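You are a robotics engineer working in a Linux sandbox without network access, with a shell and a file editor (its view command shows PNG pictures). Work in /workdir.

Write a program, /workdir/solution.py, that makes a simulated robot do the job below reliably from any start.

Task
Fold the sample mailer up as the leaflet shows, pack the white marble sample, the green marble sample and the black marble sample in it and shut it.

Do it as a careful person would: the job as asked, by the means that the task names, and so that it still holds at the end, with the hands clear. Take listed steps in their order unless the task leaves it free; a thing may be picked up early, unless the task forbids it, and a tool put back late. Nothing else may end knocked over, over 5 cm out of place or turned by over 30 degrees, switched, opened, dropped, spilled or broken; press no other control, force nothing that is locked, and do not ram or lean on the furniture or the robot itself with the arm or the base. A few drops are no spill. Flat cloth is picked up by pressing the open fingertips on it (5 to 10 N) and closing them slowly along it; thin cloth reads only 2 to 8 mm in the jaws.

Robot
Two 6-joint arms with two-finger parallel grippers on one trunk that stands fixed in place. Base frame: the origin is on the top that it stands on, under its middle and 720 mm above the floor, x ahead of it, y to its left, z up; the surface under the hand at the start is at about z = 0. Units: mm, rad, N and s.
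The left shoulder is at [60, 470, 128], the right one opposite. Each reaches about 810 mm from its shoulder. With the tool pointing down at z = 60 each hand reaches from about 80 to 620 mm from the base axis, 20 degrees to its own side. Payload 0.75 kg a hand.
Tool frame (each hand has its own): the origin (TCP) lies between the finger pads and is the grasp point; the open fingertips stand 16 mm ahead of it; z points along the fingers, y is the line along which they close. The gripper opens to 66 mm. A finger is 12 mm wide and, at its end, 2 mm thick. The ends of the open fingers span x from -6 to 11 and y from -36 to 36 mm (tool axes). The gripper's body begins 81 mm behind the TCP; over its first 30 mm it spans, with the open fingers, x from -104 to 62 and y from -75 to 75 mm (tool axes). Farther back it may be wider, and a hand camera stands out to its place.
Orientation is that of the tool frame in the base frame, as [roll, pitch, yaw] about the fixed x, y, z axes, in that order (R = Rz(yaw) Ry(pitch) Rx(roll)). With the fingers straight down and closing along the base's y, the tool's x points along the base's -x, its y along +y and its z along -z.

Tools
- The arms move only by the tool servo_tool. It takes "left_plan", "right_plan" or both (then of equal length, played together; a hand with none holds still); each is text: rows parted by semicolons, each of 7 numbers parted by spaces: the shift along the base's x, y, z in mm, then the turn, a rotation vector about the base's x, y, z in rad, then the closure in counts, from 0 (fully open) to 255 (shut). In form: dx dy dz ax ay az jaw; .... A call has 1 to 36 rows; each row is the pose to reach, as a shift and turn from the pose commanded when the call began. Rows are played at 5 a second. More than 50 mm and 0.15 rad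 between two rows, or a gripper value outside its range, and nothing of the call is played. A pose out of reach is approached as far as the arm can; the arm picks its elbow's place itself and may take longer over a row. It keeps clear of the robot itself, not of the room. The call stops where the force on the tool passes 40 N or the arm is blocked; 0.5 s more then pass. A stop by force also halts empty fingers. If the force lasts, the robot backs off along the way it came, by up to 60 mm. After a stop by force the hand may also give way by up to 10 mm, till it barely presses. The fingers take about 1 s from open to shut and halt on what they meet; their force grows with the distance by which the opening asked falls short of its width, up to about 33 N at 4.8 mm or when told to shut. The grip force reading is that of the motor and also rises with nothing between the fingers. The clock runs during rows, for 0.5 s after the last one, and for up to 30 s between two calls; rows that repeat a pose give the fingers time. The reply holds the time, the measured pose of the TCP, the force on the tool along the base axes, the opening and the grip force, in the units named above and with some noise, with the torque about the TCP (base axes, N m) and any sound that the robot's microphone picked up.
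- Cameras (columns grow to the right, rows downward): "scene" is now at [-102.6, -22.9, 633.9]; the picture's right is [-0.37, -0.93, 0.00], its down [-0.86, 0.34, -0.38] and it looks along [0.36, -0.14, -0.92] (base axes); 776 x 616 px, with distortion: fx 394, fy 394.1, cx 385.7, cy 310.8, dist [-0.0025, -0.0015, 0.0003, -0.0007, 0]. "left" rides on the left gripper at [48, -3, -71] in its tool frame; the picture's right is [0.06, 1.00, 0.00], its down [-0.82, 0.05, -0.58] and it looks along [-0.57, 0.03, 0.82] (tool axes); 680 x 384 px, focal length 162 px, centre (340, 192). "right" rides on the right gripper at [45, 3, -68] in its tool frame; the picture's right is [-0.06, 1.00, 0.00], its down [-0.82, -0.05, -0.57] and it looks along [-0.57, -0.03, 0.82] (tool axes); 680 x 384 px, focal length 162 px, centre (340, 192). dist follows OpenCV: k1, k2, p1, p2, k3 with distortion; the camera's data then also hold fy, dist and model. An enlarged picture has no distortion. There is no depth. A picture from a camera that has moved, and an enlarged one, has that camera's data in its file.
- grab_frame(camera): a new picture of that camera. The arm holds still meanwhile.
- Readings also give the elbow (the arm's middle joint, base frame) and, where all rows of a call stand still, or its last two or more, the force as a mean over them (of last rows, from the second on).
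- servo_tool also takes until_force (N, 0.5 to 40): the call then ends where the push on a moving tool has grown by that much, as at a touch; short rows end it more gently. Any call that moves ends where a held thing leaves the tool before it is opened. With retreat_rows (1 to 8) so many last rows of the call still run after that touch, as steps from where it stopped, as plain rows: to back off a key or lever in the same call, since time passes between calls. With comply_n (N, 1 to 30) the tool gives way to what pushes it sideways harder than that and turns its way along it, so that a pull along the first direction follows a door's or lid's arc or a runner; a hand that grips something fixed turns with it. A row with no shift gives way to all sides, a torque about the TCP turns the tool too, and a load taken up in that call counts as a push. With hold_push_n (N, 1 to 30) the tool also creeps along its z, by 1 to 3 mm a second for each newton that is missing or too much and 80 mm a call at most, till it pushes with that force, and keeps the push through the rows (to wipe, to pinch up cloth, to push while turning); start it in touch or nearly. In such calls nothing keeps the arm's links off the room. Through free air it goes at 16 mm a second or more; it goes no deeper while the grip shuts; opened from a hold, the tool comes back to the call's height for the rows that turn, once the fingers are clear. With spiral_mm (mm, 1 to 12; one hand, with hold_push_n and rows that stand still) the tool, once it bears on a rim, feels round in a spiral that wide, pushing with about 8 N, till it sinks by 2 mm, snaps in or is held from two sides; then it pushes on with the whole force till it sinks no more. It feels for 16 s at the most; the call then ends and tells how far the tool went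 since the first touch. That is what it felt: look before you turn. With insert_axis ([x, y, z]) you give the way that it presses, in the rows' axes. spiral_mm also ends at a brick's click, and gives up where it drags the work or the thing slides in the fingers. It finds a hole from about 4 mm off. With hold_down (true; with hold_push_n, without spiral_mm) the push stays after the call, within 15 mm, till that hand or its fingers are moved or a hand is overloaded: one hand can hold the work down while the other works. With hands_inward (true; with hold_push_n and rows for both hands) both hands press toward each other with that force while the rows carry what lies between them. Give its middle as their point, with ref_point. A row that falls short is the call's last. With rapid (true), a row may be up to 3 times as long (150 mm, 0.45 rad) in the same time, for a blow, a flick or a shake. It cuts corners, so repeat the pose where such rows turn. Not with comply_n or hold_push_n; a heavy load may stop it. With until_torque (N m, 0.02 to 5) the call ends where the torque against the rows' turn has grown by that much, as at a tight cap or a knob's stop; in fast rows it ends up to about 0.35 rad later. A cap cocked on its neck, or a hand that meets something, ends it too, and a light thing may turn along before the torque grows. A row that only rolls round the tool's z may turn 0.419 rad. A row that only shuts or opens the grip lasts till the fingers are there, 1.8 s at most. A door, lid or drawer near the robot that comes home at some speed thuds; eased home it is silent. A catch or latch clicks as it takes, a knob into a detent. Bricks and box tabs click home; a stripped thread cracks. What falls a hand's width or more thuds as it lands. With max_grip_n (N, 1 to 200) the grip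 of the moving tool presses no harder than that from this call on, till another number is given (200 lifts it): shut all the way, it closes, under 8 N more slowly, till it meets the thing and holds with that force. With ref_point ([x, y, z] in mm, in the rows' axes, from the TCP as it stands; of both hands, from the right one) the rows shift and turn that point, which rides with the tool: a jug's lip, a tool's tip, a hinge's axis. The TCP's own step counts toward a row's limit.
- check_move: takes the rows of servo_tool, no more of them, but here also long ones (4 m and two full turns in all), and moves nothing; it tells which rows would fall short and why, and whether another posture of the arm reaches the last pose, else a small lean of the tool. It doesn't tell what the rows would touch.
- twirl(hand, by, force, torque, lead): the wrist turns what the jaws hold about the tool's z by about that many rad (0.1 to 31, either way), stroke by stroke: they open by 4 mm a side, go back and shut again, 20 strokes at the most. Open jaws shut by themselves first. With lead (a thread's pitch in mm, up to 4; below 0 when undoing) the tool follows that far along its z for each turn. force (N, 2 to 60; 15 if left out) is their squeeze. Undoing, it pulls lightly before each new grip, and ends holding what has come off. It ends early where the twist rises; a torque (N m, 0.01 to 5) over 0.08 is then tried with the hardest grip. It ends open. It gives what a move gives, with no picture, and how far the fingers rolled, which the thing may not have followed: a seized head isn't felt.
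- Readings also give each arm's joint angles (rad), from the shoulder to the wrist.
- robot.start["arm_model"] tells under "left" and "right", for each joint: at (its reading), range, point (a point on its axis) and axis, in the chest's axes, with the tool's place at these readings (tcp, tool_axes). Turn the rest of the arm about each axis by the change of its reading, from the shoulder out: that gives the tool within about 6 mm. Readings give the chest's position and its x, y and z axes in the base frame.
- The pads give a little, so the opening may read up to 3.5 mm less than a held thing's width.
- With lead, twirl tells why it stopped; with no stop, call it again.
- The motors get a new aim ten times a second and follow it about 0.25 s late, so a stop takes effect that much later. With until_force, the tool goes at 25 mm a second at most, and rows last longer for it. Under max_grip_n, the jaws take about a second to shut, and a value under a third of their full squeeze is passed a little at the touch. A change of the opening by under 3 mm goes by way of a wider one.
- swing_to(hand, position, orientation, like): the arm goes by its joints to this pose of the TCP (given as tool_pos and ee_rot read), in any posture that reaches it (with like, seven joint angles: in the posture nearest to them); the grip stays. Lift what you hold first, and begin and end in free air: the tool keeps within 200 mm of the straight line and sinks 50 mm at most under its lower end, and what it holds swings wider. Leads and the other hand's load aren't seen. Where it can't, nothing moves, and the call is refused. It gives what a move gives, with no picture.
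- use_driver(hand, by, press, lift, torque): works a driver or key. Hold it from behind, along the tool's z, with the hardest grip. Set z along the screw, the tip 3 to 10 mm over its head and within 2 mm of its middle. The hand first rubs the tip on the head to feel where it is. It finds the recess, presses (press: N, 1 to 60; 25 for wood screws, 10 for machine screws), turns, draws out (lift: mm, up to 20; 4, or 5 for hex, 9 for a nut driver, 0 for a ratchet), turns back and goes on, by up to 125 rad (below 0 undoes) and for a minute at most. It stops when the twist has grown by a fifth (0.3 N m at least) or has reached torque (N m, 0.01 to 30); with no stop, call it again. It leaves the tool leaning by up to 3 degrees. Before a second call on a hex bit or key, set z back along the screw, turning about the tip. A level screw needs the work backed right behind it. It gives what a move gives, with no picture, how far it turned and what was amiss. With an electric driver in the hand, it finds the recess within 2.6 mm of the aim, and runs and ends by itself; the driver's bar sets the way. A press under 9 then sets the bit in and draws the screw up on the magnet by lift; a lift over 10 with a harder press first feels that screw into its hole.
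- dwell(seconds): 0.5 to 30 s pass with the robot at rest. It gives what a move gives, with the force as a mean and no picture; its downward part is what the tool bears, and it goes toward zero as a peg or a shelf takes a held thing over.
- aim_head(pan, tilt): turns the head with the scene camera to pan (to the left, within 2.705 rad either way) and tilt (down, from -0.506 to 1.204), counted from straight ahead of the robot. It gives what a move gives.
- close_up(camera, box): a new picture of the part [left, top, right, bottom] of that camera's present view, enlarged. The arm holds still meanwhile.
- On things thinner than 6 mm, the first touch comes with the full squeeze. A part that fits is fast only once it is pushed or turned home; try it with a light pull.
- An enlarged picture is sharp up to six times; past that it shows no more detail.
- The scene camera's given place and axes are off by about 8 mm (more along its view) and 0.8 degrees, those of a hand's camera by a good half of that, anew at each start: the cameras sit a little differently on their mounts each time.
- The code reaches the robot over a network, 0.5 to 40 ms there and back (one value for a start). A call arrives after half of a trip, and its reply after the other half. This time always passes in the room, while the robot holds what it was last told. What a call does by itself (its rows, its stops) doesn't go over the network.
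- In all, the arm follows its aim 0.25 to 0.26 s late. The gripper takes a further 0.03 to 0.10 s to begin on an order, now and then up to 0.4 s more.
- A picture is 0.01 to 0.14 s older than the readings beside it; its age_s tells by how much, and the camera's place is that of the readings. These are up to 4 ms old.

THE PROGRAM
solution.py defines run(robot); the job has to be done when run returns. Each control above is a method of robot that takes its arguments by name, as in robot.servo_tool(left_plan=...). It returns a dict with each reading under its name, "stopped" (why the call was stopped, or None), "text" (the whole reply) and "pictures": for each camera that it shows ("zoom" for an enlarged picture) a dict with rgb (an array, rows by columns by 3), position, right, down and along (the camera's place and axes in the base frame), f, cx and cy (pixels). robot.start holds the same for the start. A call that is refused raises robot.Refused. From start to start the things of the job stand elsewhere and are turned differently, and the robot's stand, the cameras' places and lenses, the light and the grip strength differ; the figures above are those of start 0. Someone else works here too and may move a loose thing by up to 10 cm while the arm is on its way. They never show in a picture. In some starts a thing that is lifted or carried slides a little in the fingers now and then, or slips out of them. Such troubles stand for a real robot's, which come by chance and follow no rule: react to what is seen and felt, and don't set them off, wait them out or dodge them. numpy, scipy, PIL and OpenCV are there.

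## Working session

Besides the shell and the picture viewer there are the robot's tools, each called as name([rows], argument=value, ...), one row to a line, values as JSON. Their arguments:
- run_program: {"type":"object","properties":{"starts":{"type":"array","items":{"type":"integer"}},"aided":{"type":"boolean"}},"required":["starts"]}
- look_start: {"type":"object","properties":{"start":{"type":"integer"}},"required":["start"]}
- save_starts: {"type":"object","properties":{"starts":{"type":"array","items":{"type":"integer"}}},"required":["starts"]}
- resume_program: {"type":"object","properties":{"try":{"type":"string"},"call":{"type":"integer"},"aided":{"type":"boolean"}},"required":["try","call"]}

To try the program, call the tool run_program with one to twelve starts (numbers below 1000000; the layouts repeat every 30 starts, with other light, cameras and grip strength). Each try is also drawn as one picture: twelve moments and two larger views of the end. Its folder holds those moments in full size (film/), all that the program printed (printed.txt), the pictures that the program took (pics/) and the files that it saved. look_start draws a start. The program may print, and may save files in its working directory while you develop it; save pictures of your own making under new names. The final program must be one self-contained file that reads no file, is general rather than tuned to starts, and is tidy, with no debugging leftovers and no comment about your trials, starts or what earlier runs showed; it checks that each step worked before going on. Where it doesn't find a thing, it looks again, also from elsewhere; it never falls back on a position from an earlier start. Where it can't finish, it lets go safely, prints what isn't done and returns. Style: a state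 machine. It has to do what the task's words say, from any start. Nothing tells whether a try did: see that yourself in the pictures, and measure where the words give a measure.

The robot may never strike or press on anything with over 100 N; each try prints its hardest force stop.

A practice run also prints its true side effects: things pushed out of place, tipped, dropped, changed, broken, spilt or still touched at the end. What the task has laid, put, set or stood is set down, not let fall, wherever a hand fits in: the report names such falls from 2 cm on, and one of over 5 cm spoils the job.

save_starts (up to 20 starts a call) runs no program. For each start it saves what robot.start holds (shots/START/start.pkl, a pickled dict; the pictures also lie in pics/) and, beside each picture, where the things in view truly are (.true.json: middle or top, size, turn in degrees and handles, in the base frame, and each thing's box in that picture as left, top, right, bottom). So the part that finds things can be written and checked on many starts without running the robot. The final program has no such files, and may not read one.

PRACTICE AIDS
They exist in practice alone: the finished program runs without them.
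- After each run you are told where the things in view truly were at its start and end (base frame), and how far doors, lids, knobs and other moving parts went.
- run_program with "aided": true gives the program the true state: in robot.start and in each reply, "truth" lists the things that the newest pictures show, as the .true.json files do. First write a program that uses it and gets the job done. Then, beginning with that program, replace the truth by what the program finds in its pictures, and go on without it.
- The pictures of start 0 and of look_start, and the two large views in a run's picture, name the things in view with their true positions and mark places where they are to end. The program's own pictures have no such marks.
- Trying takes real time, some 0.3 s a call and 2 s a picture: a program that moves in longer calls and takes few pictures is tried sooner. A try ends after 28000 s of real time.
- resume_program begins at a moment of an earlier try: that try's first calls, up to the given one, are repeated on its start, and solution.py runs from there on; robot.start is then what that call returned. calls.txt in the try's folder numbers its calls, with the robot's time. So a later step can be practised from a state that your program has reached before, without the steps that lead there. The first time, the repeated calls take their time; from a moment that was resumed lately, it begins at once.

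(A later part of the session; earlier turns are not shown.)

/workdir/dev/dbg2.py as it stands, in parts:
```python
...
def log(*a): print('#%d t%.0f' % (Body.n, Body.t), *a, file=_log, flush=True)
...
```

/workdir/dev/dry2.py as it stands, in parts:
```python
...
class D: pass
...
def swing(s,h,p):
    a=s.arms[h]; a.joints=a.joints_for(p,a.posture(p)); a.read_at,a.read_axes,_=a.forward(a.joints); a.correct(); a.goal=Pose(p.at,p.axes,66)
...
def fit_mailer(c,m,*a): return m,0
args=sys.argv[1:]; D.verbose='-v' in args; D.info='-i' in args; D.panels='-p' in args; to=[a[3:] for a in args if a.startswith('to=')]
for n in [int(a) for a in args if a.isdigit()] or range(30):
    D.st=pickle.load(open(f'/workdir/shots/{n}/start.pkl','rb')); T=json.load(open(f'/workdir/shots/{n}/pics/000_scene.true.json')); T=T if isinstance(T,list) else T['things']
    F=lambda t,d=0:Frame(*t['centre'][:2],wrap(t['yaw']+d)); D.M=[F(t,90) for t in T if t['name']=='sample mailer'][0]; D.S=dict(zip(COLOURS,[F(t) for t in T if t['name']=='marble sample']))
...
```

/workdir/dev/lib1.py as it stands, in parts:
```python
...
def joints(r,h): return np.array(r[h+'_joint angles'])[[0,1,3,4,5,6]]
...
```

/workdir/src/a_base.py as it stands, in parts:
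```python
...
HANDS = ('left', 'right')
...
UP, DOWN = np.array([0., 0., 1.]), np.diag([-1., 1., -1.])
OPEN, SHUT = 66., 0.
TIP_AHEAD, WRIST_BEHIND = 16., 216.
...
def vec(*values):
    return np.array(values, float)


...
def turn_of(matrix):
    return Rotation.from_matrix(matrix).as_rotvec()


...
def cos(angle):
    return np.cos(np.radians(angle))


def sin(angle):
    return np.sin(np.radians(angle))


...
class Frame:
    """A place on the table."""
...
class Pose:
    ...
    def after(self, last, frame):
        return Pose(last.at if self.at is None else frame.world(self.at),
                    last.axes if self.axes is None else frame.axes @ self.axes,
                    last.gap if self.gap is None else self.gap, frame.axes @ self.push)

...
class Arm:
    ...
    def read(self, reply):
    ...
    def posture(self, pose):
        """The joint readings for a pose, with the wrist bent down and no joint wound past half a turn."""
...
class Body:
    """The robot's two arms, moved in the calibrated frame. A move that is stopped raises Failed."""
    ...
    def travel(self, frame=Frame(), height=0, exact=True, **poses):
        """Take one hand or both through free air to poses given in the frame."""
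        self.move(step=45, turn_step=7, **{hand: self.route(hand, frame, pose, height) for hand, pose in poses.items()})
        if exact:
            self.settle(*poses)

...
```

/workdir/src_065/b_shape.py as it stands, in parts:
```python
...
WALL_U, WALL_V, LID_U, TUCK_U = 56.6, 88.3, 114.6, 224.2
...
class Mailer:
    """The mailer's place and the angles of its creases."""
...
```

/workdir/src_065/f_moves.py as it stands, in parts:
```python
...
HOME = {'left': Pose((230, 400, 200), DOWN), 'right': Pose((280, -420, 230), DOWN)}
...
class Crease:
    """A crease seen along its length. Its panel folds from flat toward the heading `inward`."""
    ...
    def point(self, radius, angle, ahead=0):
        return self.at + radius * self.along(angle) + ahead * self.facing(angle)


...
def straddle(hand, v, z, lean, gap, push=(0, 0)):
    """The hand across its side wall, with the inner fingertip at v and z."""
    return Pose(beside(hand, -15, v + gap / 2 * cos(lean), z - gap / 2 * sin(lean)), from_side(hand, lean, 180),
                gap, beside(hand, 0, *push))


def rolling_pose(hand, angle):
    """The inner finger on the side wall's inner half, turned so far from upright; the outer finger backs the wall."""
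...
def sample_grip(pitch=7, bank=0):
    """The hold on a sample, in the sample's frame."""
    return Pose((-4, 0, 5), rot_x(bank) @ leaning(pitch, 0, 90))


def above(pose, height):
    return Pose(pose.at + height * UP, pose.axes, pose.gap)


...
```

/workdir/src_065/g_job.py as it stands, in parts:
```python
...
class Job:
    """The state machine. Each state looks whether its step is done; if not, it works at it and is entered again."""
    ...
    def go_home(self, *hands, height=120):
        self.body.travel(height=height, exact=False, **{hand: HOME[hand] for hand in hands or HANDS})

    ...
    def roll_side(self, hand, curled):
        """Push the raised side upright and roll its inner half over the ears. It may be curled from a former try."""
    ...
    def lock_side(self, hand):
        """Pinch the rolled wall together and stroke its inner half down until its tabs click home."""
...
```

View /workdir/view/a.png

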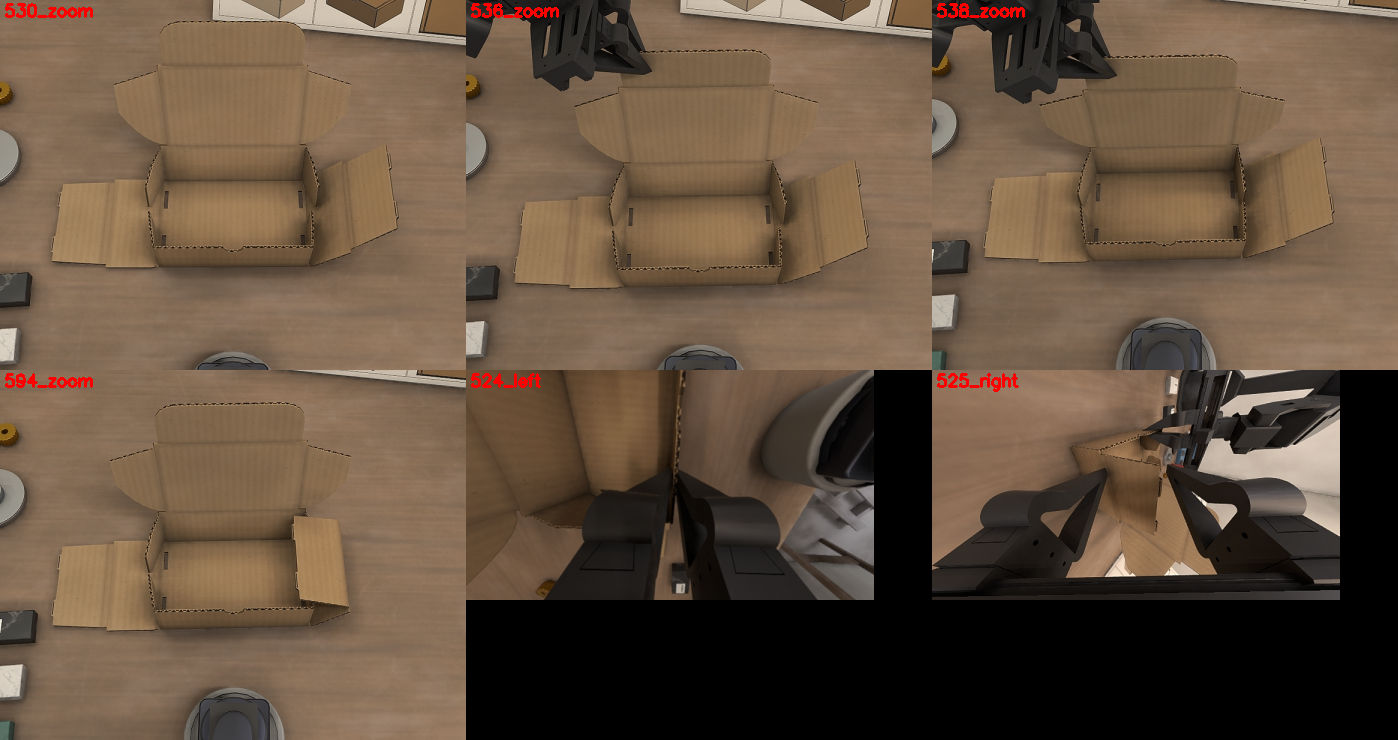

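```bash
cd /workdir && cat > dev/locks.py <<'E'
import glob,re,sys
for d in sorted(glob.glob('/workdir/runs/06[3-9]*')):
    try: T=open(d+'/trace.txt').read().split('\n'); L=open(d+'/log.txt').read().split('\n')
    except: continue
    ev=[int(l.split()[0][1:]) for l in L if 'left the tool' in l]
    evs={int(l.split()[0][1:]):l.split()[3].split(':')[0] for l in L if 'left the tool' in l}
    groups=[];cur=[]
    for l in T:
        if ' lock_side:' in l: cur.append(l)
        elif cur: groups.append(cur);cur=[]
    out=[]
    for g in groups:
        n0=int(g[0].split()[0][1:]);n1=int(g[-1].split()[0][1:])
        e=re.findall(r'e\[([^\]]*)\]',g[-1])[-1]
        out.append('%s strokes %d %s e[%s]'%(g[-1].split('| ')[-1][0],(n1-n0-2+ (0))//5,'STOP' if any(n0-2<=k<=n1 for k in ev) else '',e))
    print(d.split('/')[-1],' ; '.join(out),' || ',' '.join(evs.values()))
E
python3 dev/locks.py
```

```text
063_start100 r strokes 3  e[ 0.6 -1.3 -1.9] ; l strokes 2  e[-2.5  2.3 -1.5]  ||  
063_start101 r strokes 3  e[-1.   0.3 -1.2] ; l strokes 2 STOP e[-1.  -2.6  0.1]  ||  lock_side free_wing close_lid close_lid
063_start102 r strokes 2  e[-1.4  0.7  0.5] ; l strokes 1  e[-1.1 -0.5 -0. ]  ||  
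063_start107 r strokes 3  e[ 1.6 -1.7 -0.2] ; l strokes 2  e[-0.8 -1.6 -1.4]  ||  follow
063_start119 r strokes 2  e[-0.7 -0.4  1.2] ; l strokes 1  e[-1.9  0.6 -0. ]  ||  
063_start93 r strokes 2  e[1.1 0.1 1.9] ; l strokes 2  e[-0.1 -0.5  1.9]  ||  pack
063_start94 r strokes 3  e[ 0.2 -3.  -2.7] ; l strokes 2  e[ 0.4  1.3 -1.3]  ||  set_down
063_start95 r strokes 4  e[ 0.8  0.2 -0. ] ; l strokes 2  e[ 0.5 -1.3  1.9]  ||  
063_start96 r strokes 2  e[ 0.3 -2.5  1.1] ; l strokes 2  e[-0.5  0.5  1.5]  ||  
063_start97 r strokes 5  e[0.6 1.1 1.7] ; l strokes 2  e[-0.3 -0.9  0.9]  ||  
063_start98 r strokes 3  e[-0.6  0.3  0.3] ; l strokes 2  e[-0.4 -1.2  1.6]  ||  
063_start99 r strokes 3  e[ 0.1 -0.3 -1.2] ; l strokes 2  e[-0.2  0.4 -0.6]  ||  
064_start101   ||  free_wing
065_start120 r strokes 4  e[-0.3  0.6 -0.5] ; l strokes 2  e[ 0.4  0.1 -0.7]  ||  follow
065_start121 r strokes 2  e[-1.2 -0.8  0.5] ; l strokes 2  e[ 0.5  0.9 -1.3]  ||  
065_start122 r strokes 3  e[ 1.5  0.1 -1.9] ; l strokes 2  e[ 1.9 -0.7  0.4]  ||  
065_start123 r strokes 2  e[-0.6 -0.6  0.3] ; l strokes 1  e[0.2 1.3 1.9]  ||  
065_start124 r strokes 5  e[-0.3 -1.1 -0.8] ; l strokes 2  e[ 0.2 -1.1  0.9]  ||  park park park
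065_start128 r strokes 3  e[-0.3 -1.5 -0.8] ; l strokes 2  e[-0.3  1.  -0.8]  ||  
065_start131 r strokes 2  e[-1.3 -1.2 -1.7] ; l strokes 2  e[-1.7  2.6 -2. ]  ||  park
065_start133 r strokes 2  e[ 0.5 -0.8 -1. ] ; l strokes 2  e[-0.7 -0.8  0.4]  ||  
065_start134 r strokes 2  e[2.1 0.9 3.5] ; l strokes 1  e[ 1.3 -1.5  0.9]  ||  park park follow
065_start135 r strokes 4  e[0.2 0.4 0.7] ; l strokes 2  e[-0.1 -0.8 -0.8]  ||  follow
065_start136   ||  
065_start137 r strokes 2  e[ 1.1 -0.6 -0.3] ; l strokes 2  e[-0.5 -0.4  0.2]  ||  
066_start130 r strokes 3  e[-0.6  1.4  1.3] ; l strokes 2  e[-1.   0.4  0.1]  ||  follow
066_start132 r strokes 3  e[-1.2 -1.2  1.9] ; l strokes 2  e[-1.2 -1.4 -0.4]  ||  park
066_start136 r strokes 4  e[ 0.6 -1.3 -0.5] ; l strokes 4  e[-0.6  0.1 -0.8]  ||  
066_start140 r strokes 3  e[-0.7 -0.3 -0.4] ; l strokes 1  e[1.5 0.5 0.3]  ||  
066_start141 r strokes 6 STOP e[2.5 4.5 5.5]  ||  lock_side
066_start142 r strokes 2  e[-0.9 -1.9 -2.2] ; l strokes 3  e[ 0.9 -3.4  1. ]  ||  
066_start143 r strokes 2  e[ 1.2 -0.8  0.3] ; l strokes 3  e[ 0.8  1.  -1.4]  ||  
066_start144 r strokes 3  e[-0.2 -0.2  0.7] ; l strokes 2  e[-0.2 -0.5  1.5]  ||  
066_start145 r strokes 2  e[-1.  -2.2 -0.3] ; l strokes 1  e[ 0.1  2.4 -0.4]  ||  follow follow
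066_start146 r strokes 2  e[ 0.3  0.2 -0.3] ; l strokes 2  e[-0.8  1.   0.8]  ||  follow
066_start147 r strokes 2  e[ 0.1 -0.7  0.2] ; l strokes 2  e[-0.2  0.5 -0.7]  ||  
066_start149 r strokes 2  e[0.9 0.1 1.7] ; l strokes 6  e[-2.4 -1.7 -0.1]  ||  
```

```bash
cd /workdir && grep "lock_side" runs/066_start149/trace.txt | grep "| l" | cut -d' ' -f1,3- | sed 's/<side_walls:[0-9]*//' | cut -c1-110 | tail -34; cd dev; cat > curl.py <<'E'
import sys
src=open('dry2.py').read().split("args=sys.argv[1:]")[0]
exec(src)
D.verbose=False; D.info=False; D.panels=False; D.leaf=None; D.things=[]; D.S={}; D.held=None; D.calls=D.t=0; D.state='x'
def report(b,h,st):
    st.setdefault('q',[]).append(b.arms[h].joints.copy()); Q.append(b.arms[h].joints.copy())
for n in (0,21):
  D.st=pickle.load(open(f'/workdir/shots/{n}/start.pkl','rb'))
  class R: start=D.st; Refused=KeyError
  for hand in HANDS:
    for x,y,yaw in ((215,0,0),(190,0,0),(240,0,0),(215,30,0),(215,-40,0),(215,0,8),(215,0,-8),(180,-30,5),(180,30,-5)):
        j=D.job=Job(R); j.mailer=Mailer(Frame(x,y,yaw))
        for h in HANDS: j.body.swing(h,HOME[h])
        Q=[]
        import io,contextlib
        with contextlib.redirect_stdout(io.StringIO()):
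            j.roll_side(hand,'-n' not in sys.argv); j.lock_side(hand); j.go_home(hand)
        Q=np.array(Q); a=j.arms[hand]; m=np.minimum(Q-a.range[:,0],a.range[:,1]-Q).min(0)
        print(n,hand,x,y,yaw,'spare',' '.join('%.2f'%v for v in m),'j6 %.2f..%.2f'%(Q[:,5].min(),Q[:,5].max()),'j5 %.2f..%.2f'%(Q[:,4].min(),Q[:,4].max()))
print(a.range)
E
python3 curl.py | head -18; python3 curl.py -n | head -18
```

```text
#525 lock_side:1700 | l [-15.   79.8  20.8] e[-1.7 -4.4  2.3] F[-1.  0.  1.] g28.4
#526 lock_side:1703 | l [-15.  85.  20.] e[-2.1 -5.3  4.1] F[ 0. -3.  2.] g13.9
#527 lock_side:1704 | l [-15.  85.  20.] e[-3.  -5.9  1.9] F[-1. -0.  4.] g16.4
#528 lock_side:1705 | l [-15.  85.  20.] e[-3.2 -5.5  1.9] F[ 0. -4. -2.] g15.8
#529 lock_side:1706 | l [-15.  85.  16.] e[-3.  -5.4 -0.3] F[-0. -6. 12.] g16.1
#530 lock_side:1707 | l [-15.  85.  18.] e[-4.4 -2.3 -1.6] F[ 0. -5. -3.] g21.1
#531 lock_side:1703 | l [-15.  85.  20.] e[-3.3 -1.2 -1.8] F[-1. -5.  0.] g8.5
#532 lock_side:1704 | l [-15.  85.  20.] e[-2.3 -0.9 -0.4] F[-0. -1. -2.] g16.1
#533 lock_side:1705 | l [-15.  85.  20.] e[-2.8 -1.8 -0.1] F[ 1. -2. -1.] g9.0
#534 lock_side:1706 | l [-15.  85.  16.] e[-3.4 -1.5 -4.7] F[ 1. -4.  8.] g9.3
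#535 lock_side:1707 | l [-15.  85.  18.] e[-2.7  2.7 -2.4] F[ 1. -1. -2.] g20.0
#536 lock_side:1703 | l [-15.  85.  20.] e[-1.5 -1.9 -1. ] F[ 1. -1.  0.] g8.6
#537 lock_side:1704 | l [-15.  85.  20.] e[-0.9 -1.1  0.5] F[ 1. -2. -2.] g15.9
#538 lock_side:1705 | l [-15.  85.  20.] e[-1.1 -1.9  1. ] F[ 0. -2.  0.] g8.8
#539 lock_side:1706 | l [-15.  85.  16.] e[-1.9 -1.7 -1.3] F[ 1. -5. 12.] g9.1
#540 lock_side:1707 | l [-15.  85.  18.] e[-2.8  2.5 -1.1] F[-0. -0. -2.] g19.9
#541 lock_side:1703 | l [-15.  85.  20.] e[-2.8 -1.1 -1.3] F[ 2. -4. -0.] g8.7
#542 lock_side:1704 | l [-15.  85.  20.] e[-1.8 -1.3  0.6] F[ 0. -2. -2.] g15.6
#543 lock_side:1705 | l [-15.  85.  20.] e[-2.  -1.5  0.5] F[ 1. -2.  0.] g8.7
#544 lock_side:1706 | l [-15.  85.  16.] e[-2.4 -1.4  0.9] F[-1. -3. 15.] g9.4
#545 lock_side:1707 | l [-15.  85.  18.] e[-3.6  3.2 -2. ] F[-0. -2. -3.] g19.9
#546 lock_side:1703 | l [-15.  85.  20.] e[-1.7 -1.1 -0.1] F[-1. -1.  0.] g8.2
#547 lock_side:1704 | l [-15.  85.  20.] e[-1.7 -2.2  1.1] F[ 1. -3. -2.] g15.6
#548 lock_side:1705 | l [-15.  85.  20.] e[-1.7 -1.7  1.1] F[ 1. -2.  1.] g8.9
#549 lock_side:1706 | l [-15.  85.  16.] e[-1.6 -1.6  0.4] F[-0. -4. 14.] g9.0
#550 lock_side:1707 | l [-15.  85.  18.] e[-2.1  2.4 -2.2] F[ 1. -0. -1.] g19.8
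#551 lock_side:1703 | l [-15.  85.  20.] e[-3.2 -0.9 -2.4] F[ 1. -3.  0.] g8.2
#552 lock_side:1704 | l [-15.  85.  20.] e[-2.6 -0.6 -0.8] F[-1. -0. -2.] g15.4
#553 lock_side:1705 | l [-15.  85.  20.] e[-1.5 -1.2 -0.4] F[ 1. -2. -1.] g8.7
#554 lock_side:1706 | l [-15.  85.  16.] e[-1.5 -1.1 -2. ] F[ 1. -4. 10.] g9.1
#555 lock_side:1707 | l [-15.  85.  18.] e[-2.9  3.2 -2.9] F[ 0.  0. -1.] g20.2
#556 lock_side:1711 | l [-15.  85.  18.] e[-1.1 -3.1  2.1] F[ 0.  0. -2.] g32.1
#557 lock_side:1712 | l [-15.  85.  80.] e[-2.4 -1.7 -0.1] F[-1. -0. -2.] g32.1
0 left 215 0 0 spare 1.83 0.88 0.59 2.61 0.61 0.44 j6 -2.62..0.39 j5 0.58..1.59
0 left 190 0 0 spare 1.77 0.90 0.54 2.65 0.61 0.56 j6 -2.50..0.39 j5 0.55..1.59
0 left 240 0 0 spare 1.88 0.85 0.64 2.58 0.61 0.34 j6 -2.71..0.39 j5 0.61..1.59
0 left 215 30 0 spare 1.85 0.96 0.52 2.58 0.61 0.33 j6 -2.73..0.39 j5 0.61..1.59
0 left 215 -40 0 spare 1.80 0.77 0.69 2.65 0.61 0.57 j6 -2.48..0.39 j5 0.56..1.59
0 left 215 0 8 spare 1.80 0.88 0.52 2.77 0.61 0.87 j6 -2.18..0.39 j5 0.50..1.59
0 left 215 0 -8 spare 1.85 0.87 0.69 2.55 0.61 0.14 j6 -2.91..0.39 j5 0.67..1.59
0 left 180 -30 5 spare 1.71 0.83 0.58 2.82 0.61 1.01 j6 -2.05..0.39 j5 0.49..1.59
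0 left 180 30 -5 spare 1.79 0.98 0.50 2.57 0.61 0.26 j6 -2.79..0.39 j5 0.62..1.59
0 right 215 0 0 spare 1.83 0.88 0.59 2.61 0.56 0.44 j6 -2.62..0.22 j5 0.58..1.64
0 right 190 0 0 spare 1.77 0.90 0.54 2.65 0.56 0.56 j6 -2.50..0.22 j5 0.55..1.64
0 right 240 0 0 spare 1.88 0.85 0.64 2.58 0.56 0.34 j6 -2.71..0.22 j5 0.61..1.64
0 right 215 30 0 spare 1.80 0.80 0.67 2.64 0.56 0.54 j6 -2.51..0.22 j5 0.56..1.64
0 right 215 -40 0 spare 1.86 0.98 0.50 2.58 0.56 0.29 j6 -2.77..0.22 j5 0.62..1.64
0 right 215 0 8 spare 1.85 0.87 0.69 2.55 0.56 0.14 j6 -2.91..0.22 j5 0.67..1.64
0 right 215 0 -8 spare 1.80 0.88 0.52 2.77 0.56 0.87 j6 -2.18..0.22 j5 0.50..1.64
0 right 180 -30 5 spare 1.79 0.98 0.50 2.57 0.56 0.27 j6 -2.79..0.22 j5 0.62..1.64
0 right 180 30 -5 spare 1.71 0.83 0.58 2.82 0.56 1.01 j6 -2.05..0.22 j5 0.49..1.64Traceback (most recent call last):
  File "/workdir/dev/curl.py", line 17, in <module>
    j.roll_side(hand,'-n' not in sys.argv); j.lock_side(hand); j.go_home(hand)
                                                               ~~~~~~~~~^^^^^^
  File "/workdir/src/g_job.py", line 73, in go_home
    self.body.travel(height=height, exact=False, **{hand: HOME[hand] for hand in hands or HANDS})
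    ~~~~~~~~~~~~~~~~^^^^^^^^^^^^^^^^^^^^^^^^^^^^^^^^^^^^^^^^^^^^^^^^^^^^^^^^^^^^^^^^^^^^^^^^^^^^^
  File "/workdir/src/a_base.py", line 357, in travel
    self.move(step=45, turn_step=7, **{hand: self.route(hand, frame, pose, height) for hand, pose in poses.items()})
    ~~~~~~~~~^^^^^^^^^^^^^^^^^^^^^^^^^^^^^^^^^^^^^^^^^^^^^^^^^^^^^^^^^^^^^^^^^^^^^^^^^^^^^^^^^^^^^^^^^^^^^^^^^^^^^^^
  File "/workdir/src/a_base.py", line 303, in move
    self.play({hand: poses[k:k + self.MAX_ROWS] for hand, poses in rows.items()},
    ~~~~~~~~~^^^^^^^^^^^^^^^^^^^^^^^^^^^^^^^^^^^^^^^^^^^^^^^^^^^^^^^^^^^^^^^^^^^^
              {'max_grip_n': squeeze} if squeeze else {})
              ^^^^^^^^^^^^^^^^^^^^^^^^^^^^^^^^^^^^^^^^^^^
  File "<string>", line 58, in play
AttributeError: 'NoneType' object has no attribute 'f_code'
```

```bash
cd /workdir && sed -n 1685,1687p solution.py; awk '{n=substr($1,2)+0} n>=562 && n<=578' runs/066_start141/trace.txt | cut -c1-150; ls runs/066_start141 | grep -v mark | tr '\n' ' '; grep -E "^ *(61[5-9]|62[0-2])\b" runs/066_start141/calls.txt | cut -c1-200; python3 -c "
import pickle
s=pickle.load(open('shots/21/start.pkl','rb')); print(s['arm_model']['right']['range'])"
```

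```text
            self.travel(90, **{hand: way[0]})
            self.move(step=8, **{hand: way})
        else:
#562 t914 look:1259<grip_tuck_flap:1653<side_walls:1604 close_up
#563 t921 roll_side:1685<side_walls:1605 | r [ -10.9 -157.8   97.8] e[ 1.2 -2.2  0.8] F[ 1. -0.  0.] g65.7
#564 t922 roll_side:1685<side_walls:1605 | r [ -15.  -142.4   50.6] e[ 1.3 -0.5  2.5] F[ 1. -0.  1.] g65.7
#565 t923 roll_side:1685<side_walls:1605 | r [ -15.  -142.4   50.6] e[ 2.  -0.7  0.5] F[ 1. -0.  0.] g65.7
#566 t924 roll_side:1685<side_walls:1605 | r [ -15.  -142.4   50.6] e[-0.2  0.8  1.5] F[-0.  0.  1.] g65.7
#567 t924 roll_side:1685<side_walls:1605 | r [ -15.  -142.4   50.6] e[ 0.9 -0.3  0.1] F[ 0. -0.  1.] g65.7
#568 t927 roll_side:1686<side_walls:1605 | r [-13.7 -84.6  60.8] e[0. 0. 0.] F[-1. -3.  0.] g66.1
#569 t928 let_go:1248 | l [ 53.2  49.  191. ] e[-1.   3.1 -2.6] F[ 1. -1. -2.] g20.2
#570 t929 let_go:1248 | l [ 52.9  79.1 242.9] e[-1.4  0.8  0.8] F[-1. -0. -2.] g20.2
#571 t930 let_go:1248 | l [ 51.5  79.9 243.7] e[-0.9  0.4 -0.5] F[-1.  3. -2.] g20.2
#572 t934 let_go:1248 | l [ 18.5 401.5 200. ] e[-1.1  1.4  0.4] F[1. 0. 1.] g20.2
#574 t936 let_go:1248 | r [-13.7 -83.2  61.7] e[-1.2 -0.2 -4.3] F[-1. -0.  1.] g65.4
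#575 t937 let_go:1248 | r [-14.1 -88.3  61.4] e[0. 0. 0.] F[ 1.  2. -1.] g65.4
#576 t938 let_go:1248 | r [-13.6 -88.7  64.6] e[0. 0. 0.] F[ 1.  2. -1.] g65.5
#577 t938 let_go:1248 | r [-13.3 -89.   68. ] e[0. 0. 0.] F[ 1.  3. -1.] g65.5
calls.txt film film.png log.txt pics printed.txt solution.py trace.txt 615 1011.8 s close_up
616 1018.5 s servo_tool
617 1019.7 s servo_tool
618 1022.5 s servo_tool
619 1023.6 s servo_tool
620 1024.5 s servo_tool
621 1025.2 s servo_tool
622 1029.8 s servo_tool
[[-3.05433, 3.05433], [-1.81514, 1.22173], [0.0, 0.0], [0.03491, 3.10669], [-3.05433, 3.05433], [-1.8326, 2.19911], [-3.05433, 3.05433]]
```

```bash
cd /workdir/dev && grep " cal " ../runs/066_start141/log.txt | tail -8 | cut -c1-140; cat > curl2.py <<'E'
import sys
src=open('dry2.py').read().split("args=sys.argv[1:]")[0]
exec(src)
np.set_printoptions(precision=2,suppress=True)
D.st=pickle.load(open(f'/workdir/shots/21/start.pkl','rb'))
class R: start=D.st; Refused=KeyError
j=Job(R); a=j.arms['right']; F=Frame(216,-1.7,.7); hand='right'; crease = Crease(0, WALL_V, -90)
stages = (20, 80, 48), (35, 46, 48), (50, 42, 48), (65, 42, 44), (78, 42, 38), (88, 42, 28)
way = [straddle(hand, *crease.point(radius, a_, -3)[1:] + OPEN * vec(-cos(lean), sin(lean)), lean, OPEN) for a_, radius, lean in stages]+[rolling_pose(hand,x) for x in (100,130,160)]
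for p in way: print(p.at,a.posture(p.after(HOME[hand],F)))
E
python3 curl2.py
```

```text
#205 t278   cal left 6 miss 0.65 [ 7.2 -4.8 -6.6 36.1 -6.5 50. ] [0.7 1.8 0.5]
#207 t282   cal left 7 miss 0.54 [ 7.4 -4.5 -8.1 36.6 -4.9 49.7] [0.8 2.4 0.2]
#209 t288   cal left 8 miss 0.55 [ 7.8 -4.  -8.5 36.1 -5.6 50.6] [0.9 2.5 0.2]
#211 t292   cal left 9 miss 0.56 [ 7.1 -6.7 -5.3 35.7 -5.7 50.4] [ 0.9  1.4 -0.2]
#224 t315   cal right 6 miss 0.28 [  2.8   7.8  -4.3 -38.  -28.8  27.2] [-12.6  -2.    0.4]
#226 t320   cal right 7 miss 0.29 [  2.6   5.4  -1.9 -38.8 -29.   27.3] [-12.7  -1.3   0.6]
#228 t325   cal right 8 miss 0.33 [  2.8   4.6  -1.  -39.1 -29.   27.8] [-12.6  -0.8   0.1]
#230 t328   cal right 9 miss 0.44 [  3.8   6.5  -3.9 -39.3 -28.7  28.5] [-12.5  -1.6  -0.3]
[ -15.   -142.42   50.57] [ 0.85 -0.08  2.56  1.62  0.52  2.54]
[ -15.   -105.62   49.95] [0.95 0.   2.46 1.68 0.46 2.57]
[-15.   -95.51  56.27] [0.97 0.   2.43 1.63 0.44 2.64]
[-15.   -85.03  61.22] [1.02 0.   2.35 1.31 0.39 2.99]
[-15.   -73.96  62.28] [ 1.07  0.03  2.24  0.87  0.41 -2.82]
[-15.   -63.63  58.86] [ 1.13  0.1   2.08  0.4   0.55 -2.32]
[-15.   -68.28  44.29] [ 1.16  0.17  1.99  0.21  0.69 -2.13]
[-15.   -72.04  29.87] [ 1.19  0.25  1.88  0.09  0.84 -2.01]
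[-15.   -79.8   20.75] [ 1.22  0.34  1.77 -0.    1.03 -1.93]
```

```bash
cd /workdir && sed -n 1,40p src/b_shape.py; sed -n 1,56p src/e_room.py; grep -n "set_down\|park" runs/066_start142/trace.txt | sed -n 1,24p | cut -c1-150; grep -m6 "body" runs/066_start142/log.txt | cut -c1-260
```

```text
# ---------------------------------------------------------------- the mailer's shape

CARD = 3.
WALL_U, WALL_V, LID_U, TUCK_U = 56.6, 88.3, 114.6, 224.2
EAR_V, WING_V, TOP_V, INNER_V, EDGE_V, FRONT_U = 85., 77., 146.3, 153.3, 210.5, -114.8
EAR = [(112.3, 85.8), (110.4, 113.4), (96.7, 138.4), (63.5, 138.4), (59.6, 134.3), (59.6, 85.8)]
WING = [(217.3, 77.8), (200.3, 126.6), (163.7, 126.6), (148, 117), (138, 109.5), (129, 101.5), (122.5, 93),
        (118.5, 85), (117, 77.8)]
TUCK = [(275.3, 50.5), (273.5, 58.8), (268.8, 66), (261, 71), (252.5, 72.7), (TUCK_U, 72.7)]
INNER = [(53.5, INNER_V), (50.3, EDGE_V), (40.7, EDGE_V), (39, 213.3), (20.5, 213.3), (18.8, EDGE_V)]
FRONT = [(FRONT_U, 85.8), (FRONT_U, 10.8), (-109.5, 9.3), (-105.6, 5.4)]


def mirror_u(points):
    return [(-u, v) for u, v in points[::-1]]


def mirror_v(points):
    return [(u, -v) for u, v in points[::-1]]


def both_v(points):
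    return points + mirror_v(points)


SIDE_FLAP = [(WALL_U, WALL_V), (58, 95), (58, 147.8), (53.8, 147.8)] + INNER
OUTLINE = np.array(both_v(TUCK + [(TUCK_U, 77.8)] + WING + [(LID_U, 77.8), (LID_U, 85.8)] + EAR + SIDE_FLAP
                          + mirror_u(SIDE_FLAP) + mirror_u(EAR) + FRONT))
SLOTS = [np.array([(a, c), (a, d), (b, d), (b, c)]) for a, b in ((17.8, 41.7), (-41.7, -17.8))
         for c, d in ((80, 84.7), (-84.7, -80))]


def rim(polygon, spacing, shortest=9., outward=1):
    """Points along a polygon's sides, with the sides' outward normals."""
    polygon = np.asarray(polygon, float)
    following = np.roll(polygon, -1, 0)
    sense = outward * np.sign(np.sum(polygon[:, 0] * following[:, 1] - polygon[:, 1] * following[:, 0]))
    points, normals = [], []


# ---------------------------------------------------------------- room on the table

POLE, MOUNT = 30., 190.
HAND_CORNERS = np.array([(x, y, -97) for x in (-30, 30) for y in (-75, -35, 0, 35, 75)]
                        + [(x, y, -100) for x in (-104, -70, 62) for y in (-25, 25)] + [(0, 0, -WRIST_BEHIND)], float)
GRIPS = np.array([(u, side * v, 0) for side in (1, -1) for u, v in (
    (0, 182), (0, 117), (-30, 55), (30, 55), (40, 0), (85, 60), (-85, 60), (150, 50), (195, 50), (178, 100),
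    (250, 40), (85, 112), (-85, 112))], float)


def lattice(low_u, high_u, low_v, high_v):
    return [(u, v, 0) for u in np.linspace(low_u, high_u, 2 + (high_u - low_u) // 25)
            for v in np.linspace(low_v, high_v, 2 + (high_v - low_v) // 25)]


BLANK_RIM = slab(rim(OUTLINE, 20, 5)[0], 0)[::2]
ROOM_FOR_WALLS = np.vstack([BLANK_RIM, lattice(280, 420, 0, 60)])
ROOM_FOR_SIDES = np.array(lattice(-60, 60, -215, 215) + lattice(-60, 0, 215, 350) + lattice(60, 160, -200, 130))


class Room:
    """How far each place on the table is from the things that have no part in the job."""

    def __init__(self, chart, solids, arms):
        self.low, self.scale = chart.low, chart.scale
        own = cv2.dilate(chart.cover(solids), np.ones((9, 9))) > 0
        for arm in arms.values():
            own |= np.linalg.norm(chart.places[..., :2] - arm.points[0][:2], axis=2) < MOUNT
        x, y = chart.places[..., 0], chart.places[..., 1]
        own |= (x < -25) | (y < -480) | (x < 70) & (y < 170)
        taken = ((chart.greyness() > 0) | (chart.card() > 0) | ~chart.seen) & ~own
        taken = cv2.morphologyEx(taken.astype(np.uint8), cv2.MORPH_OPEN, np.ones((3, 3)))
        taken = cv2.morphologyEx(taken, cv2.MORPH_CLOSE, np.ones((5, 5)))
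        outside, inside = (cv2.distanceTransform(mask, cv2.DIST_L2, 5) for mask in (1 - taken, taken))
        self.distance = (outside - inside) * chart.scale

    def clearance(self, points):
        cells = np.round((points[..., :2] - self.low) / self.scale).astype(int)
        cells = np.clip(cells, 0, np.array(self.distance.shape[::-1]) - 1)
        return self.distance[cells[..., 1], cells[..., 0]]

    def crowding(self, points, margin=12):
        """By how much the points come nearer to other things than the margin."""
        return max(0., margin - float(self.clearance(points).min()))

    def place_for(self, points, wish, shifts):
        """The place near the wished one at which the points are clear of other things."""
        steps = [vec(x, y, yaw) for x in shifts[0] for y in shifts[1] for yaw in shifts[2]]
        return wish.moved(min(steps, key=lambda step: 8 * self.crowding(wish.moved(step).world(points))
                              + norm(step * (1, 1, 3))))

    def parking(self):
        """Three free places for the samples, side by side and left of where the mailer is folded."""
        spots = [Frame(x, 266, 90) for x in (-8, 52, 112)]
8:#10 t14 pick:1318<park:1375<clear_table:1413 | l [ 67.9 346.7  59.5] e[ 1.5  0.7 -0.2] F[ 1. -0.  2.] g57.4
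9:#11 t14 look_closely:1307<pick:1319<park:1375<clear_table:1413 grab_frame
10:#12 t19 pick:1321<park:1375<clear_table:1413 | l [171.  678.6 200. ] e[-0.3  0.3  0.3] F[-0. -0. -2.] g57.4
11:#13 t19 pick:1322<park:1375<clear_table:1413 close_up
13:#15 t26 pick:1318<park:1375<clear_table:1413 | l [ 67.9 346.7  59.5] e[ 2.5 -0.   1. ] F[0. 0. 1.] g57.4
14:#16 t26 look_closely:1307<pick:1319<park:1375<clear_table:1413 grab_frame
15:#17 t27 pick:1325<park:1375<clear_table:1413 | l [ 66.6 328.2  31. ] e[ 0.9  0.  -0.4] F[-0.  2. -0.] g57.4
16:#18 t27 look_closely:1307<pick:1326<park:1375<clear_table:1413 grab_frame
17:#19 t28 pick:1327<park:1375<clear_table:1413 | l [ 67.1 325.   27. ] e[ 0.  -0.7 -0.5] F[-1.  2. -0.] g57.4
18:#20 t30 pick:1329<park:1375<clear_table:1413 | l [ 67.1 325.    7. ] e[-0.9 -1.3  0.1] F[ 0. -1.  2.] g57.4
19:#21 t30 pick:1330<park:1375<clear_table:1413 | l [ 67.1 325.    4.5] e[-0.1  0.1  0.1] F[1. 1. 2.] g57.4
20:#22 t31 pick:1330<park:1375<clear_table:1413 | l [ 67.1 325.    2. ] e[-0.1 -0.1  0.1] F[-1.  3. -0.] g57.4
21:#23 t32 pick:1330<park:1375<clear_table:1413 | l [ 67.1 325.   -0.5] e[-0.7 -0.   0.4] F[-1.  1.  1.] g57.4
22:#24 t32 pick:1330<park:1375<clear_table:1413 | l [ 67.1 325.   -3. ] e[-0.1 -2.   2.5] F[-1.  3.  8.] g57.4
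23:#25 t33 pick:1331<park:1375<clear_table:1413 | l [ 67.1 325.    3.5] e[-0.2  0.3 -0.2] F[ 2.  0. -1.] g57.4
24:#26 t35 pick:1332<park:1375<clear_table:1413 | l [ 67.1 325.    3.5] e[ 0.8 -1.   1.5] F[ 0. -2.  0.] g34.4
25:#27 t37 park:1378<clear_table:1413 | l [145.  442.6  42. ] e[-1.4 -1.4 -0.8] F[ 1. -3. -1.] g34.4
26:#28 t39 set_down:1345<park:1382<clear_table:1413 | l [-58.4 526.7  42. ] e[ 3.1 -0.2  1.1] F[-0. -2. -1.] g34.4
27:#29 t40 set_down:1347<park:1382<clear_table:1413 | l [-58.4 526.7  17. ] e[ 1.7 -0.7  3. ] F[1. 0. 0.] g34.4
28:#30 t41 set_down:1348<park:1382<clear_table:1413 | l [-58.4 526.7  17. ] e[ 1.6 -0.6  2.7] F[ 1. -1.  1.] g34.4
29:#31 t42 set_down:1348<park:1382<clear_table:1413 | l [-58.4 526.7  17. ] e[ 1.7 -0.5  2.6] F[-0. -0.  1.] g34.4
30:#32 t42 set_down:1348<park:1382<clear_table:1413 | l [-58.4 526.7  17. ] e[ 1.7 -0.4  2.5] F[0. 0. 0.] g34.4
31:#33 t43 set_down:1350<park:1382<clear_table:1413 | l [-58.4 526.7  14.5] e[ 1.7 -0.4  4.7] F[ 1. -1.  1.] g34.4
32:#34 t44 set_down:1350<park:1382<clear_table:1413 | l [-58.4 526.7  12. ] e[ 1.8 -0.3  7. ] F[ 1. -1.  0.] g34.4
#31 t42 !! set_down:1348<park:1382<clear_table:1413 left hand out of reach, approached as far as the arm can: row 1 (row 1: the arm would meet the robot's body; short by 3.0 mm and 0.0 rad)
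#32 t42 !! set_down:1348<park:1382<clear_table:1413 left hand out of reach, approached as far as the arm can: row 1 (row 1: the arm would meet the robot's body; short by 4.0 mm and 0.0 rad)
#33 t43 !! set_down:1350<park:1382<clear_table:1413 left hand out of reach, approached as far as the arm can: row 1 (row 1: the arm would meet the robot's body; short by 8.0 mm and 0.0 rad)
#34 t44 !! set_down:1350<park:1382<clear_table:1413 left hand out of reach, approached as far as the arm can: row 1 (row 1: the arm would meet the robot's body; short by 9.0 mm and 0.0 rad)
#35 t44 !! set_down:1350<park:1382<clear_table:1413 left hand out of reach, approached as far as the arm can: row 1 (row 1: the arm would meet the robot's body; short by 12.0 mm and 0.0 rad)
#36 t45 !! set_down:1350<park:1382<clear_table:1413 left hand out of reach, approached as far as the arm can: row 1 (row 1: the arm would meet the robot's body; short by 13.0 mm and 0.0 rad)
```

```bash
cd /workdir && grep -v "^#[0-9]* t[0-9]* !!" runs/066_start142/log.txt | sed -n 1,75p | cut -c1-150 | grep -v "  true" | head -60; grep -c "robot's body" runs/06[3-6]*/log.txt | grep -v ":0"; grep -n "def sample_grip" -A6 src/f_moves.py; grep " cal " runs/066_start142/log.txt | sed -n '4p;8p'
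```

```text
#0 t0 STATE survey cpu 0
#4 t5   look (33.2 -259.8 -3.6) bare 0 
#6 t5   look (19.1 -267.2 -3.4) bare 0 
#8 t5   samples green 0.95 (302.4 -90.5 95.8) white 0.94 (107.1 59.3 89.9) black 0.89 (216.4 23.3 131.6) black 0.64 (65.0 372.9 1.1) white 0.61 (485.4
#8 t5 STATE clear_table cpu 3
#9 t5   samples green 0.95 (302.5 -90.4 96.2) white 0.94 (107.3 59.0 89.8) black 0.88 (216.2 23.9 132.2) black 0.64 (65.7 373.0 2.2) white 0.61 (485.2
#11 t14   samples white 0.89 (129.0 74.4 86.3) white 0.89 (128.9 74.7 86.6) black 0.85 (42.1 28.5 86.2)
#13 t19   samples green 0.95 (302.6 -90.3 96.1) white 0.94 (107.2 59.1 90.2) black 0.88 (216.5 23.5 131.8) white 0.61 (485.4 -5.5 90.6) black 0.61 (66
#13 t19 FAILED pick:1324<park:1375<clear_table:1413 the cameras do not agree on the white sample
#13 t19 STATE clear_table cpu 6
#14 t19   samples green 0.95 (302.3 -90.5 95.9) white 0.94 (107.3 59.0 89.8) black 0.89 (216.5 23.6 132.2) black 0.64 (24.2 373.0 0.0) black 0.64 (63.
#16 t26   samples white 0.89 (105.2 60.5 87.0)
#18 t27   samples white 0.88 (105.6 57.2 86.7) black 0.77 (40.0 15.5 65.9)
#38 t47 FAILED set_down:1350<park:1382<clear_table:1413 a hand was stopped: the left hand fell short
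#57 t69 STATE clear_table cpu 8
#58 t69   samples green 0.95 (302.5 -90.4 96.1) white 0.94 (105.3 58.7 89.7) black 0.88 (216.4 23.5 132.0) black 0.62 (66.9 372.8 1.0) white 0.61 (485
#60 t75   samples white 0.89 (103.7 60.0 86.4) black 0.72 (37.3 6.5 80.2)
#62 t77   samples white 0.88 (104.0 56.2 86.6) black 0.80 (35.8 15.4 65.5) black 0.73 (176.3 -11.5 121.5)
#82 t96 FAILED set_down:1350<park:1382<clear_table:1413 a hand was stopped: the left hand fell short
#97 t115 STATE clear_table cpu 10
#98 t115   samples green 0.95 (302.4 -90.5 96.0) white 0.94 (104.1 58.8 87.7) black 0.90 (216.6 23.3 130.8) black 0.64 (24.1 373.1 -0.3) white 0.62 (4
#100 t121   samples white 0.89 (101.9 58.7 86.3) black 0.77 (31.3 9.0 73.9)
#102 t123   samples white 0.89 (102.6 56.9 86.3) black 0.78 (37.6 19.1 65.7) black 0.75 (174.3 -15.4 114.3)
#121 t141 FAILED set_down:1350<park:1382<clear_table:1413 a hand was stopped: the left hand fell short
#137 t161 STATE clear_table cpu 13
#138 t161   samples green 0.95 (302.4 -90.3 95.8) white 0.93 (103.2 60.7 90.2) black 0.91 (216.2 23.2 131.5) black 0.68 (65.2 372.7 0.3) white 0.61 (4
#140 t167   samples white 0.89 (101.0 60.2 86.2) black 0.77 (32.3 4.4 76.5)
#142 t168   samples white 0.89 (101.6 58.3 86.2) black 0.79 (34.9 18.8 65.6) black 0.74 (175.7 -7.6 123.3)
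#163 t188 FAILED set_down:1350<park:1382<clear_table:1413 a hand was stopped: the left hand fell short
#182 t211 STATE clear_table cpu 15
#183 t211   samples green 0.95 (302.5 -90.5 96.3) white 0.93 (101.2 60.6 89.3) black 0.90 (216.6 23.3 130.8) black 0.61 (64.4 372.4 1.2) white 0.61 (4
#185 t217   samples white 0.89 (99.5 61.6 85.6) black 0.78 (31.8 9.1 77.6)
#187 t218   samples white 0.88 (99.9 59.0 85.9) black 0.79 (31.7 18.7 64.3) black 0.77 (167.5 -11.6 110.3)
#209 t239 FAILED set_down:1350<park:1382<clear_table:1413 a hand was stopped: the left hand fell short
#228 t261 STATE clear_table cpu 17
#229 t261   samples green 0.95 (302.6 -90.3 95.8) white 0.93 (99.6 58.4 86.9) black 0.89 (216.4 23.2 132.7) white 0.61 (485.4 -5.6 90.8) black 0.60 (2
#231 t268   samples white 0.93 (96.6 65.3 85.5) black 0.83 (173.1 113.2 66.9) black 0.81 (27.0 120.9 108.5)
#233 t269   samples white 0.93 (97.7 63.9 85.4) black 0.80 (33.8 105.9 107.1) black 0.78 (164.3 104.4 65.1) black 0.70 (19.4 8.4 80.8)
#257 t301 STATE clear_table cpu 20
#258 t301   samples green 0.95 (302.4 -90.5 95.8) white 0.94 (-8.0 262.0 90.1) black 0.90 (216.6 23.3 130.8) black 0.63 (65.9 372.3 0.8) white 0.61 (4
#260 t306   samples green 0.91 (293.6 -87.4 94.6) black 0.90 (214.9 28.7 129.8) black 0.71 (192.2 -61.3 59.9) black 0.70 (309.0 31.9 154.7)
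#262 t307   samples green 0.90 (294.4 -87.1 96.7) black 0.85 (215.1 28.5 129.9) black 0.66 (291.4 39.2 154.3) black 0.65 (193.8 -44.5 108.5)
#287 t335 STATE clear_table cpu 22
#288 t335   samples green 0.95 (302.6 -90.4 96.1) white 0.94 (-7.9 262.1 90.3) black 0.93 (54.0 259.7 91.4) black 0.65 (65.2 372.4 0.7) white 0.63 (48
#290 t342   samples green 0.92 (299.4 -82.1 92.8) black 0.80 (220.7 -36.9 117.7) black 0.72 (364.6 -29.7 25.5)
#292 t343   samples green 0.92 (300.9 -83.5 92.6) black 0.83 (361.4 -42.2 73.3) black 0.79 (230.1 -42.0 115.4)
runs/066_start142/log.txt:31
146:def sample_grip(pitch=7, bank=0):
147-    """The hold on a sample, in the sample's frame."""
148-    return Pose((-4, 0, 5), rot_x(bank) @ leaning(pitch, 0, 90))
149-
150-
151-def above(pose, height):
152-    return Pose(pose.at + height * UP, pose.axes, pose.gap)
#422 t511   cal left 9 miss 0.53 [ 18.   -7.4   4.7 -18.8 -46.7  53.1] [-14.6  -9.6   0.9]
#441 t547   cal right 9 miss 0.47 [-17.1  -7.8   4.7  60.6 -48.9  64.6] [-20.9 -16.3  -0.9]
```

```bash
cd /workdir && cat > dev/chk.py <<'E'


def run(robot):
    b = Body(robot); b.swing('left', HOME['left']); arm = b.arms['left']
    b.travel(Frame(60, 230, 90), 60, exact=False, left=above(sample_grip(7), 55))
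    for pitch in (7, -7, 20):
        for x in (-28, -8, 12, 32, 52, 72, 112, 132):
            ok = None
            for y in range(300, 235, -5):
                pose = sample_grip(pitch).after(HOME['left'], Frame(x, y, 90))
                at = pose.at - TIP_AHEAD * pose.axes[:, 2]
                rows = []
                for dz in (40, 0):
                    rows.append(' '.join('%.4f' % v for v in (*(at + dz * UP - arm.told[0]), *turn_of(pose.axes @ arm.told[1].T))) + ' 100')
                t = robot.check_move(left_plan='; '.join(rows))['text']
                if 'body' not in t and 'short by' not in t:
                    ok = y; break
                last = t
            print(pitch, x, ok)
    print(last[:400])
E
./mk chk.py
```

```text
(no output)
```

run_program(starts=[142])

```text
start 142: the program ran to its end; ended at 7 s after 28 calls; force stops 0; side effects: none; picture: runs/067_start142/film.png
truly, at the start (base frame, mm): sample mailer middle [35.0, -254.0, 2.0], turned -93.0 degrees; marble sample middle [123.0, 72.0, 8.0], turned -91.0 degrees; sample mailer inside top [39.0, -254.0, 3.0], turned -93.0 degrees; marble sample middle [320.0, -77.0, 8.0], turned -84.0 degrees; marble sample middle [233.0, 37.0, 8.0], turned -48.0 degrees; sample mailer right lid wing middle [199.0, -362.0, 2.0], turned to 0.0 degrees (shut 90.0, open 0.0); sample mailer tuck flap middle [284.0, -268.0, 2.0], turned to -0.0 degrees (shut 90.0, open 0.0); sample mailer lid middle [204.0, -264.0, 2.0], turned to -0.0 degrees (shut 90.0, open 0.0); sample mailer left lid wing middle [210.0, -166.0, 2.0], turned to 0.0 degrees (shut 90.0, open 0.0); sample mailer right back ear middle [113.0, -369.0, 2.0], turned to 0.0 degrees (shut 90.0, open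 0.0); sample mailer back wall middle [120.0, -259.0, 2.0], turned to -0.0 degrees (shut 90.0, open 0.0); sample mailer left back ear middle [125.0, -149.0, 2.0], turned to 0.0 degrees (shut 90.0, open 0.0); sample mailer left inner wall middle [45.0, -73.0, 2.0], turned to 0.0 degrees (shut 90.0, open 0.0); sample mailer left wall top middle [43.0, -105.0, 2.0], turned to 0.0 degrees (shut 90.0, open 0.0); sample mailer right outer wall middle [28.0, -372.0, 2.0], turned to -0.0 degrees (shut 90.0, open 0.0); sample mailer right wall top middle [26.0, -404.0, 2.0], turned to 0.0 degrees (shut 90.0, open 0.0)
truly, at the end (base frame, mm): sample mailer middle [35.0, -254.0, 2.0], turned -93.0 degrees; marble sample middle [123.0, 72.0, 8.0], turned -91.0 degrees; sample mailer inside top [39.0, -254.0, 3.0], turned -93.0 degrees; marble sample middle [320.0, -77.0, 8.0], turned -84.0 degrees; marble sample middle [233.0, 37.0, 8.0], turned -48.0 degrees; sample mailer right lid wing middle [199.0, -362.0, 2.0], turned to 0.0 degrees (shut 90.0, open 0.0); sample mailer tuck flap middle [284.0, -268.0, 2.0], turned to -0.0 degrees (shut 90.0, open 0.0); sample mailer lid middle [204.0, -264.0, 2.0], turned to -0.0 degrees (shut 90.0, open 0.0); barrel lid middle [295.0, 315.0, 13.0], turned -90.0 degrees; sample mailer right back ear middle [113.0, -369.0, 2.0], turned to 0.0 degrees (shut 90.0, open 0.0); sample mailer back wall middle [120.0, -259.0, 2.0], turned to -0.0 degrees (shut 90.0, open 0.0); sample mailer left inner wall middle [45.0, -73.0, 2.0], turned to 0.0 degrees (shut 90.0, open 0.0); sample mailer left lid wing middle [210.0, -166.0, 2.0], turned to 0.0 degrees (shut 90.0, open 0.0); sample mailer right outer wall middle [28.0, -372.0, 2.0], turned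 to -0.0 degrees (shut 90.0, open 0.0); sample mailer left wall top middle [43.0, -105.0, 2.0], turned to 0.0 degrees (shut 90.0, open 0.0); sample mailer right wall top middle [26.0, -404.0, 2.0], turned to 0.0 degrees (shut 90.0, open 0.0)
truly, parts that move: sample mailer right lid wing turns from 90 (shut) to 0 (open) degrees: 0 at the start, 0 to 0 on the way, 0 at the end; sample mailer tuck flap turns from 90 (shut) to 0 (open) degrees: -0 at the start, -0 to -0 on the way, -0 at the end; sample mailer lid turns from 90 (shut) to 0 (open) degrees: -0 at the start, -0 to -0 on the way, -0 at the end; sample mailer left lid wing turns from 90 (shut) to 0 (open) degrees: 0 at the start, 0 to 0 on the way, 0 at the end; sample mailer right back ear turns from 90 (shut) to 0 (open) degrees: 0 at the start, 0 to 0 on the way, 0 at the end; sample mailer back wall turns from 90 (shut) to 0 (open) degrees: -0 at the start, -0 to -0 on the way, -0 at the end; sample mailer left back ear turns from 90 (shut) to 0 (open) degrees: 0 at the start, 0 to 0 on the way, 0 at the end; sample mailer left inner wall turns from 90 (shut) to 0 (open) degrees: 0 at the start, 0 to 0 on the way, 0 at the end
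7 -28 300
7 -8 300
7 12 300
7 32 300
7 52 300
7 72 300
7 112 300
7 132 300
-7 -28 300
-7 -8 300
-7 12 300
-7 32 295
-7 52 295
-7 72 300
-7 112 300
-7 132 300
20 -28 300
20 -8 300
20 12 300
20 32 300
20 52 300
20 72 300
20 112 300
20 132 300
left hand would fall short: row 2 (row 2: the arm would meet the robot's body; short by 4.0 mm and 0.0 rad; no clear posture reaches the last pose from here; it does with the tool turned by [0.0, 0.262, -0.035] rad about the base axes)
```

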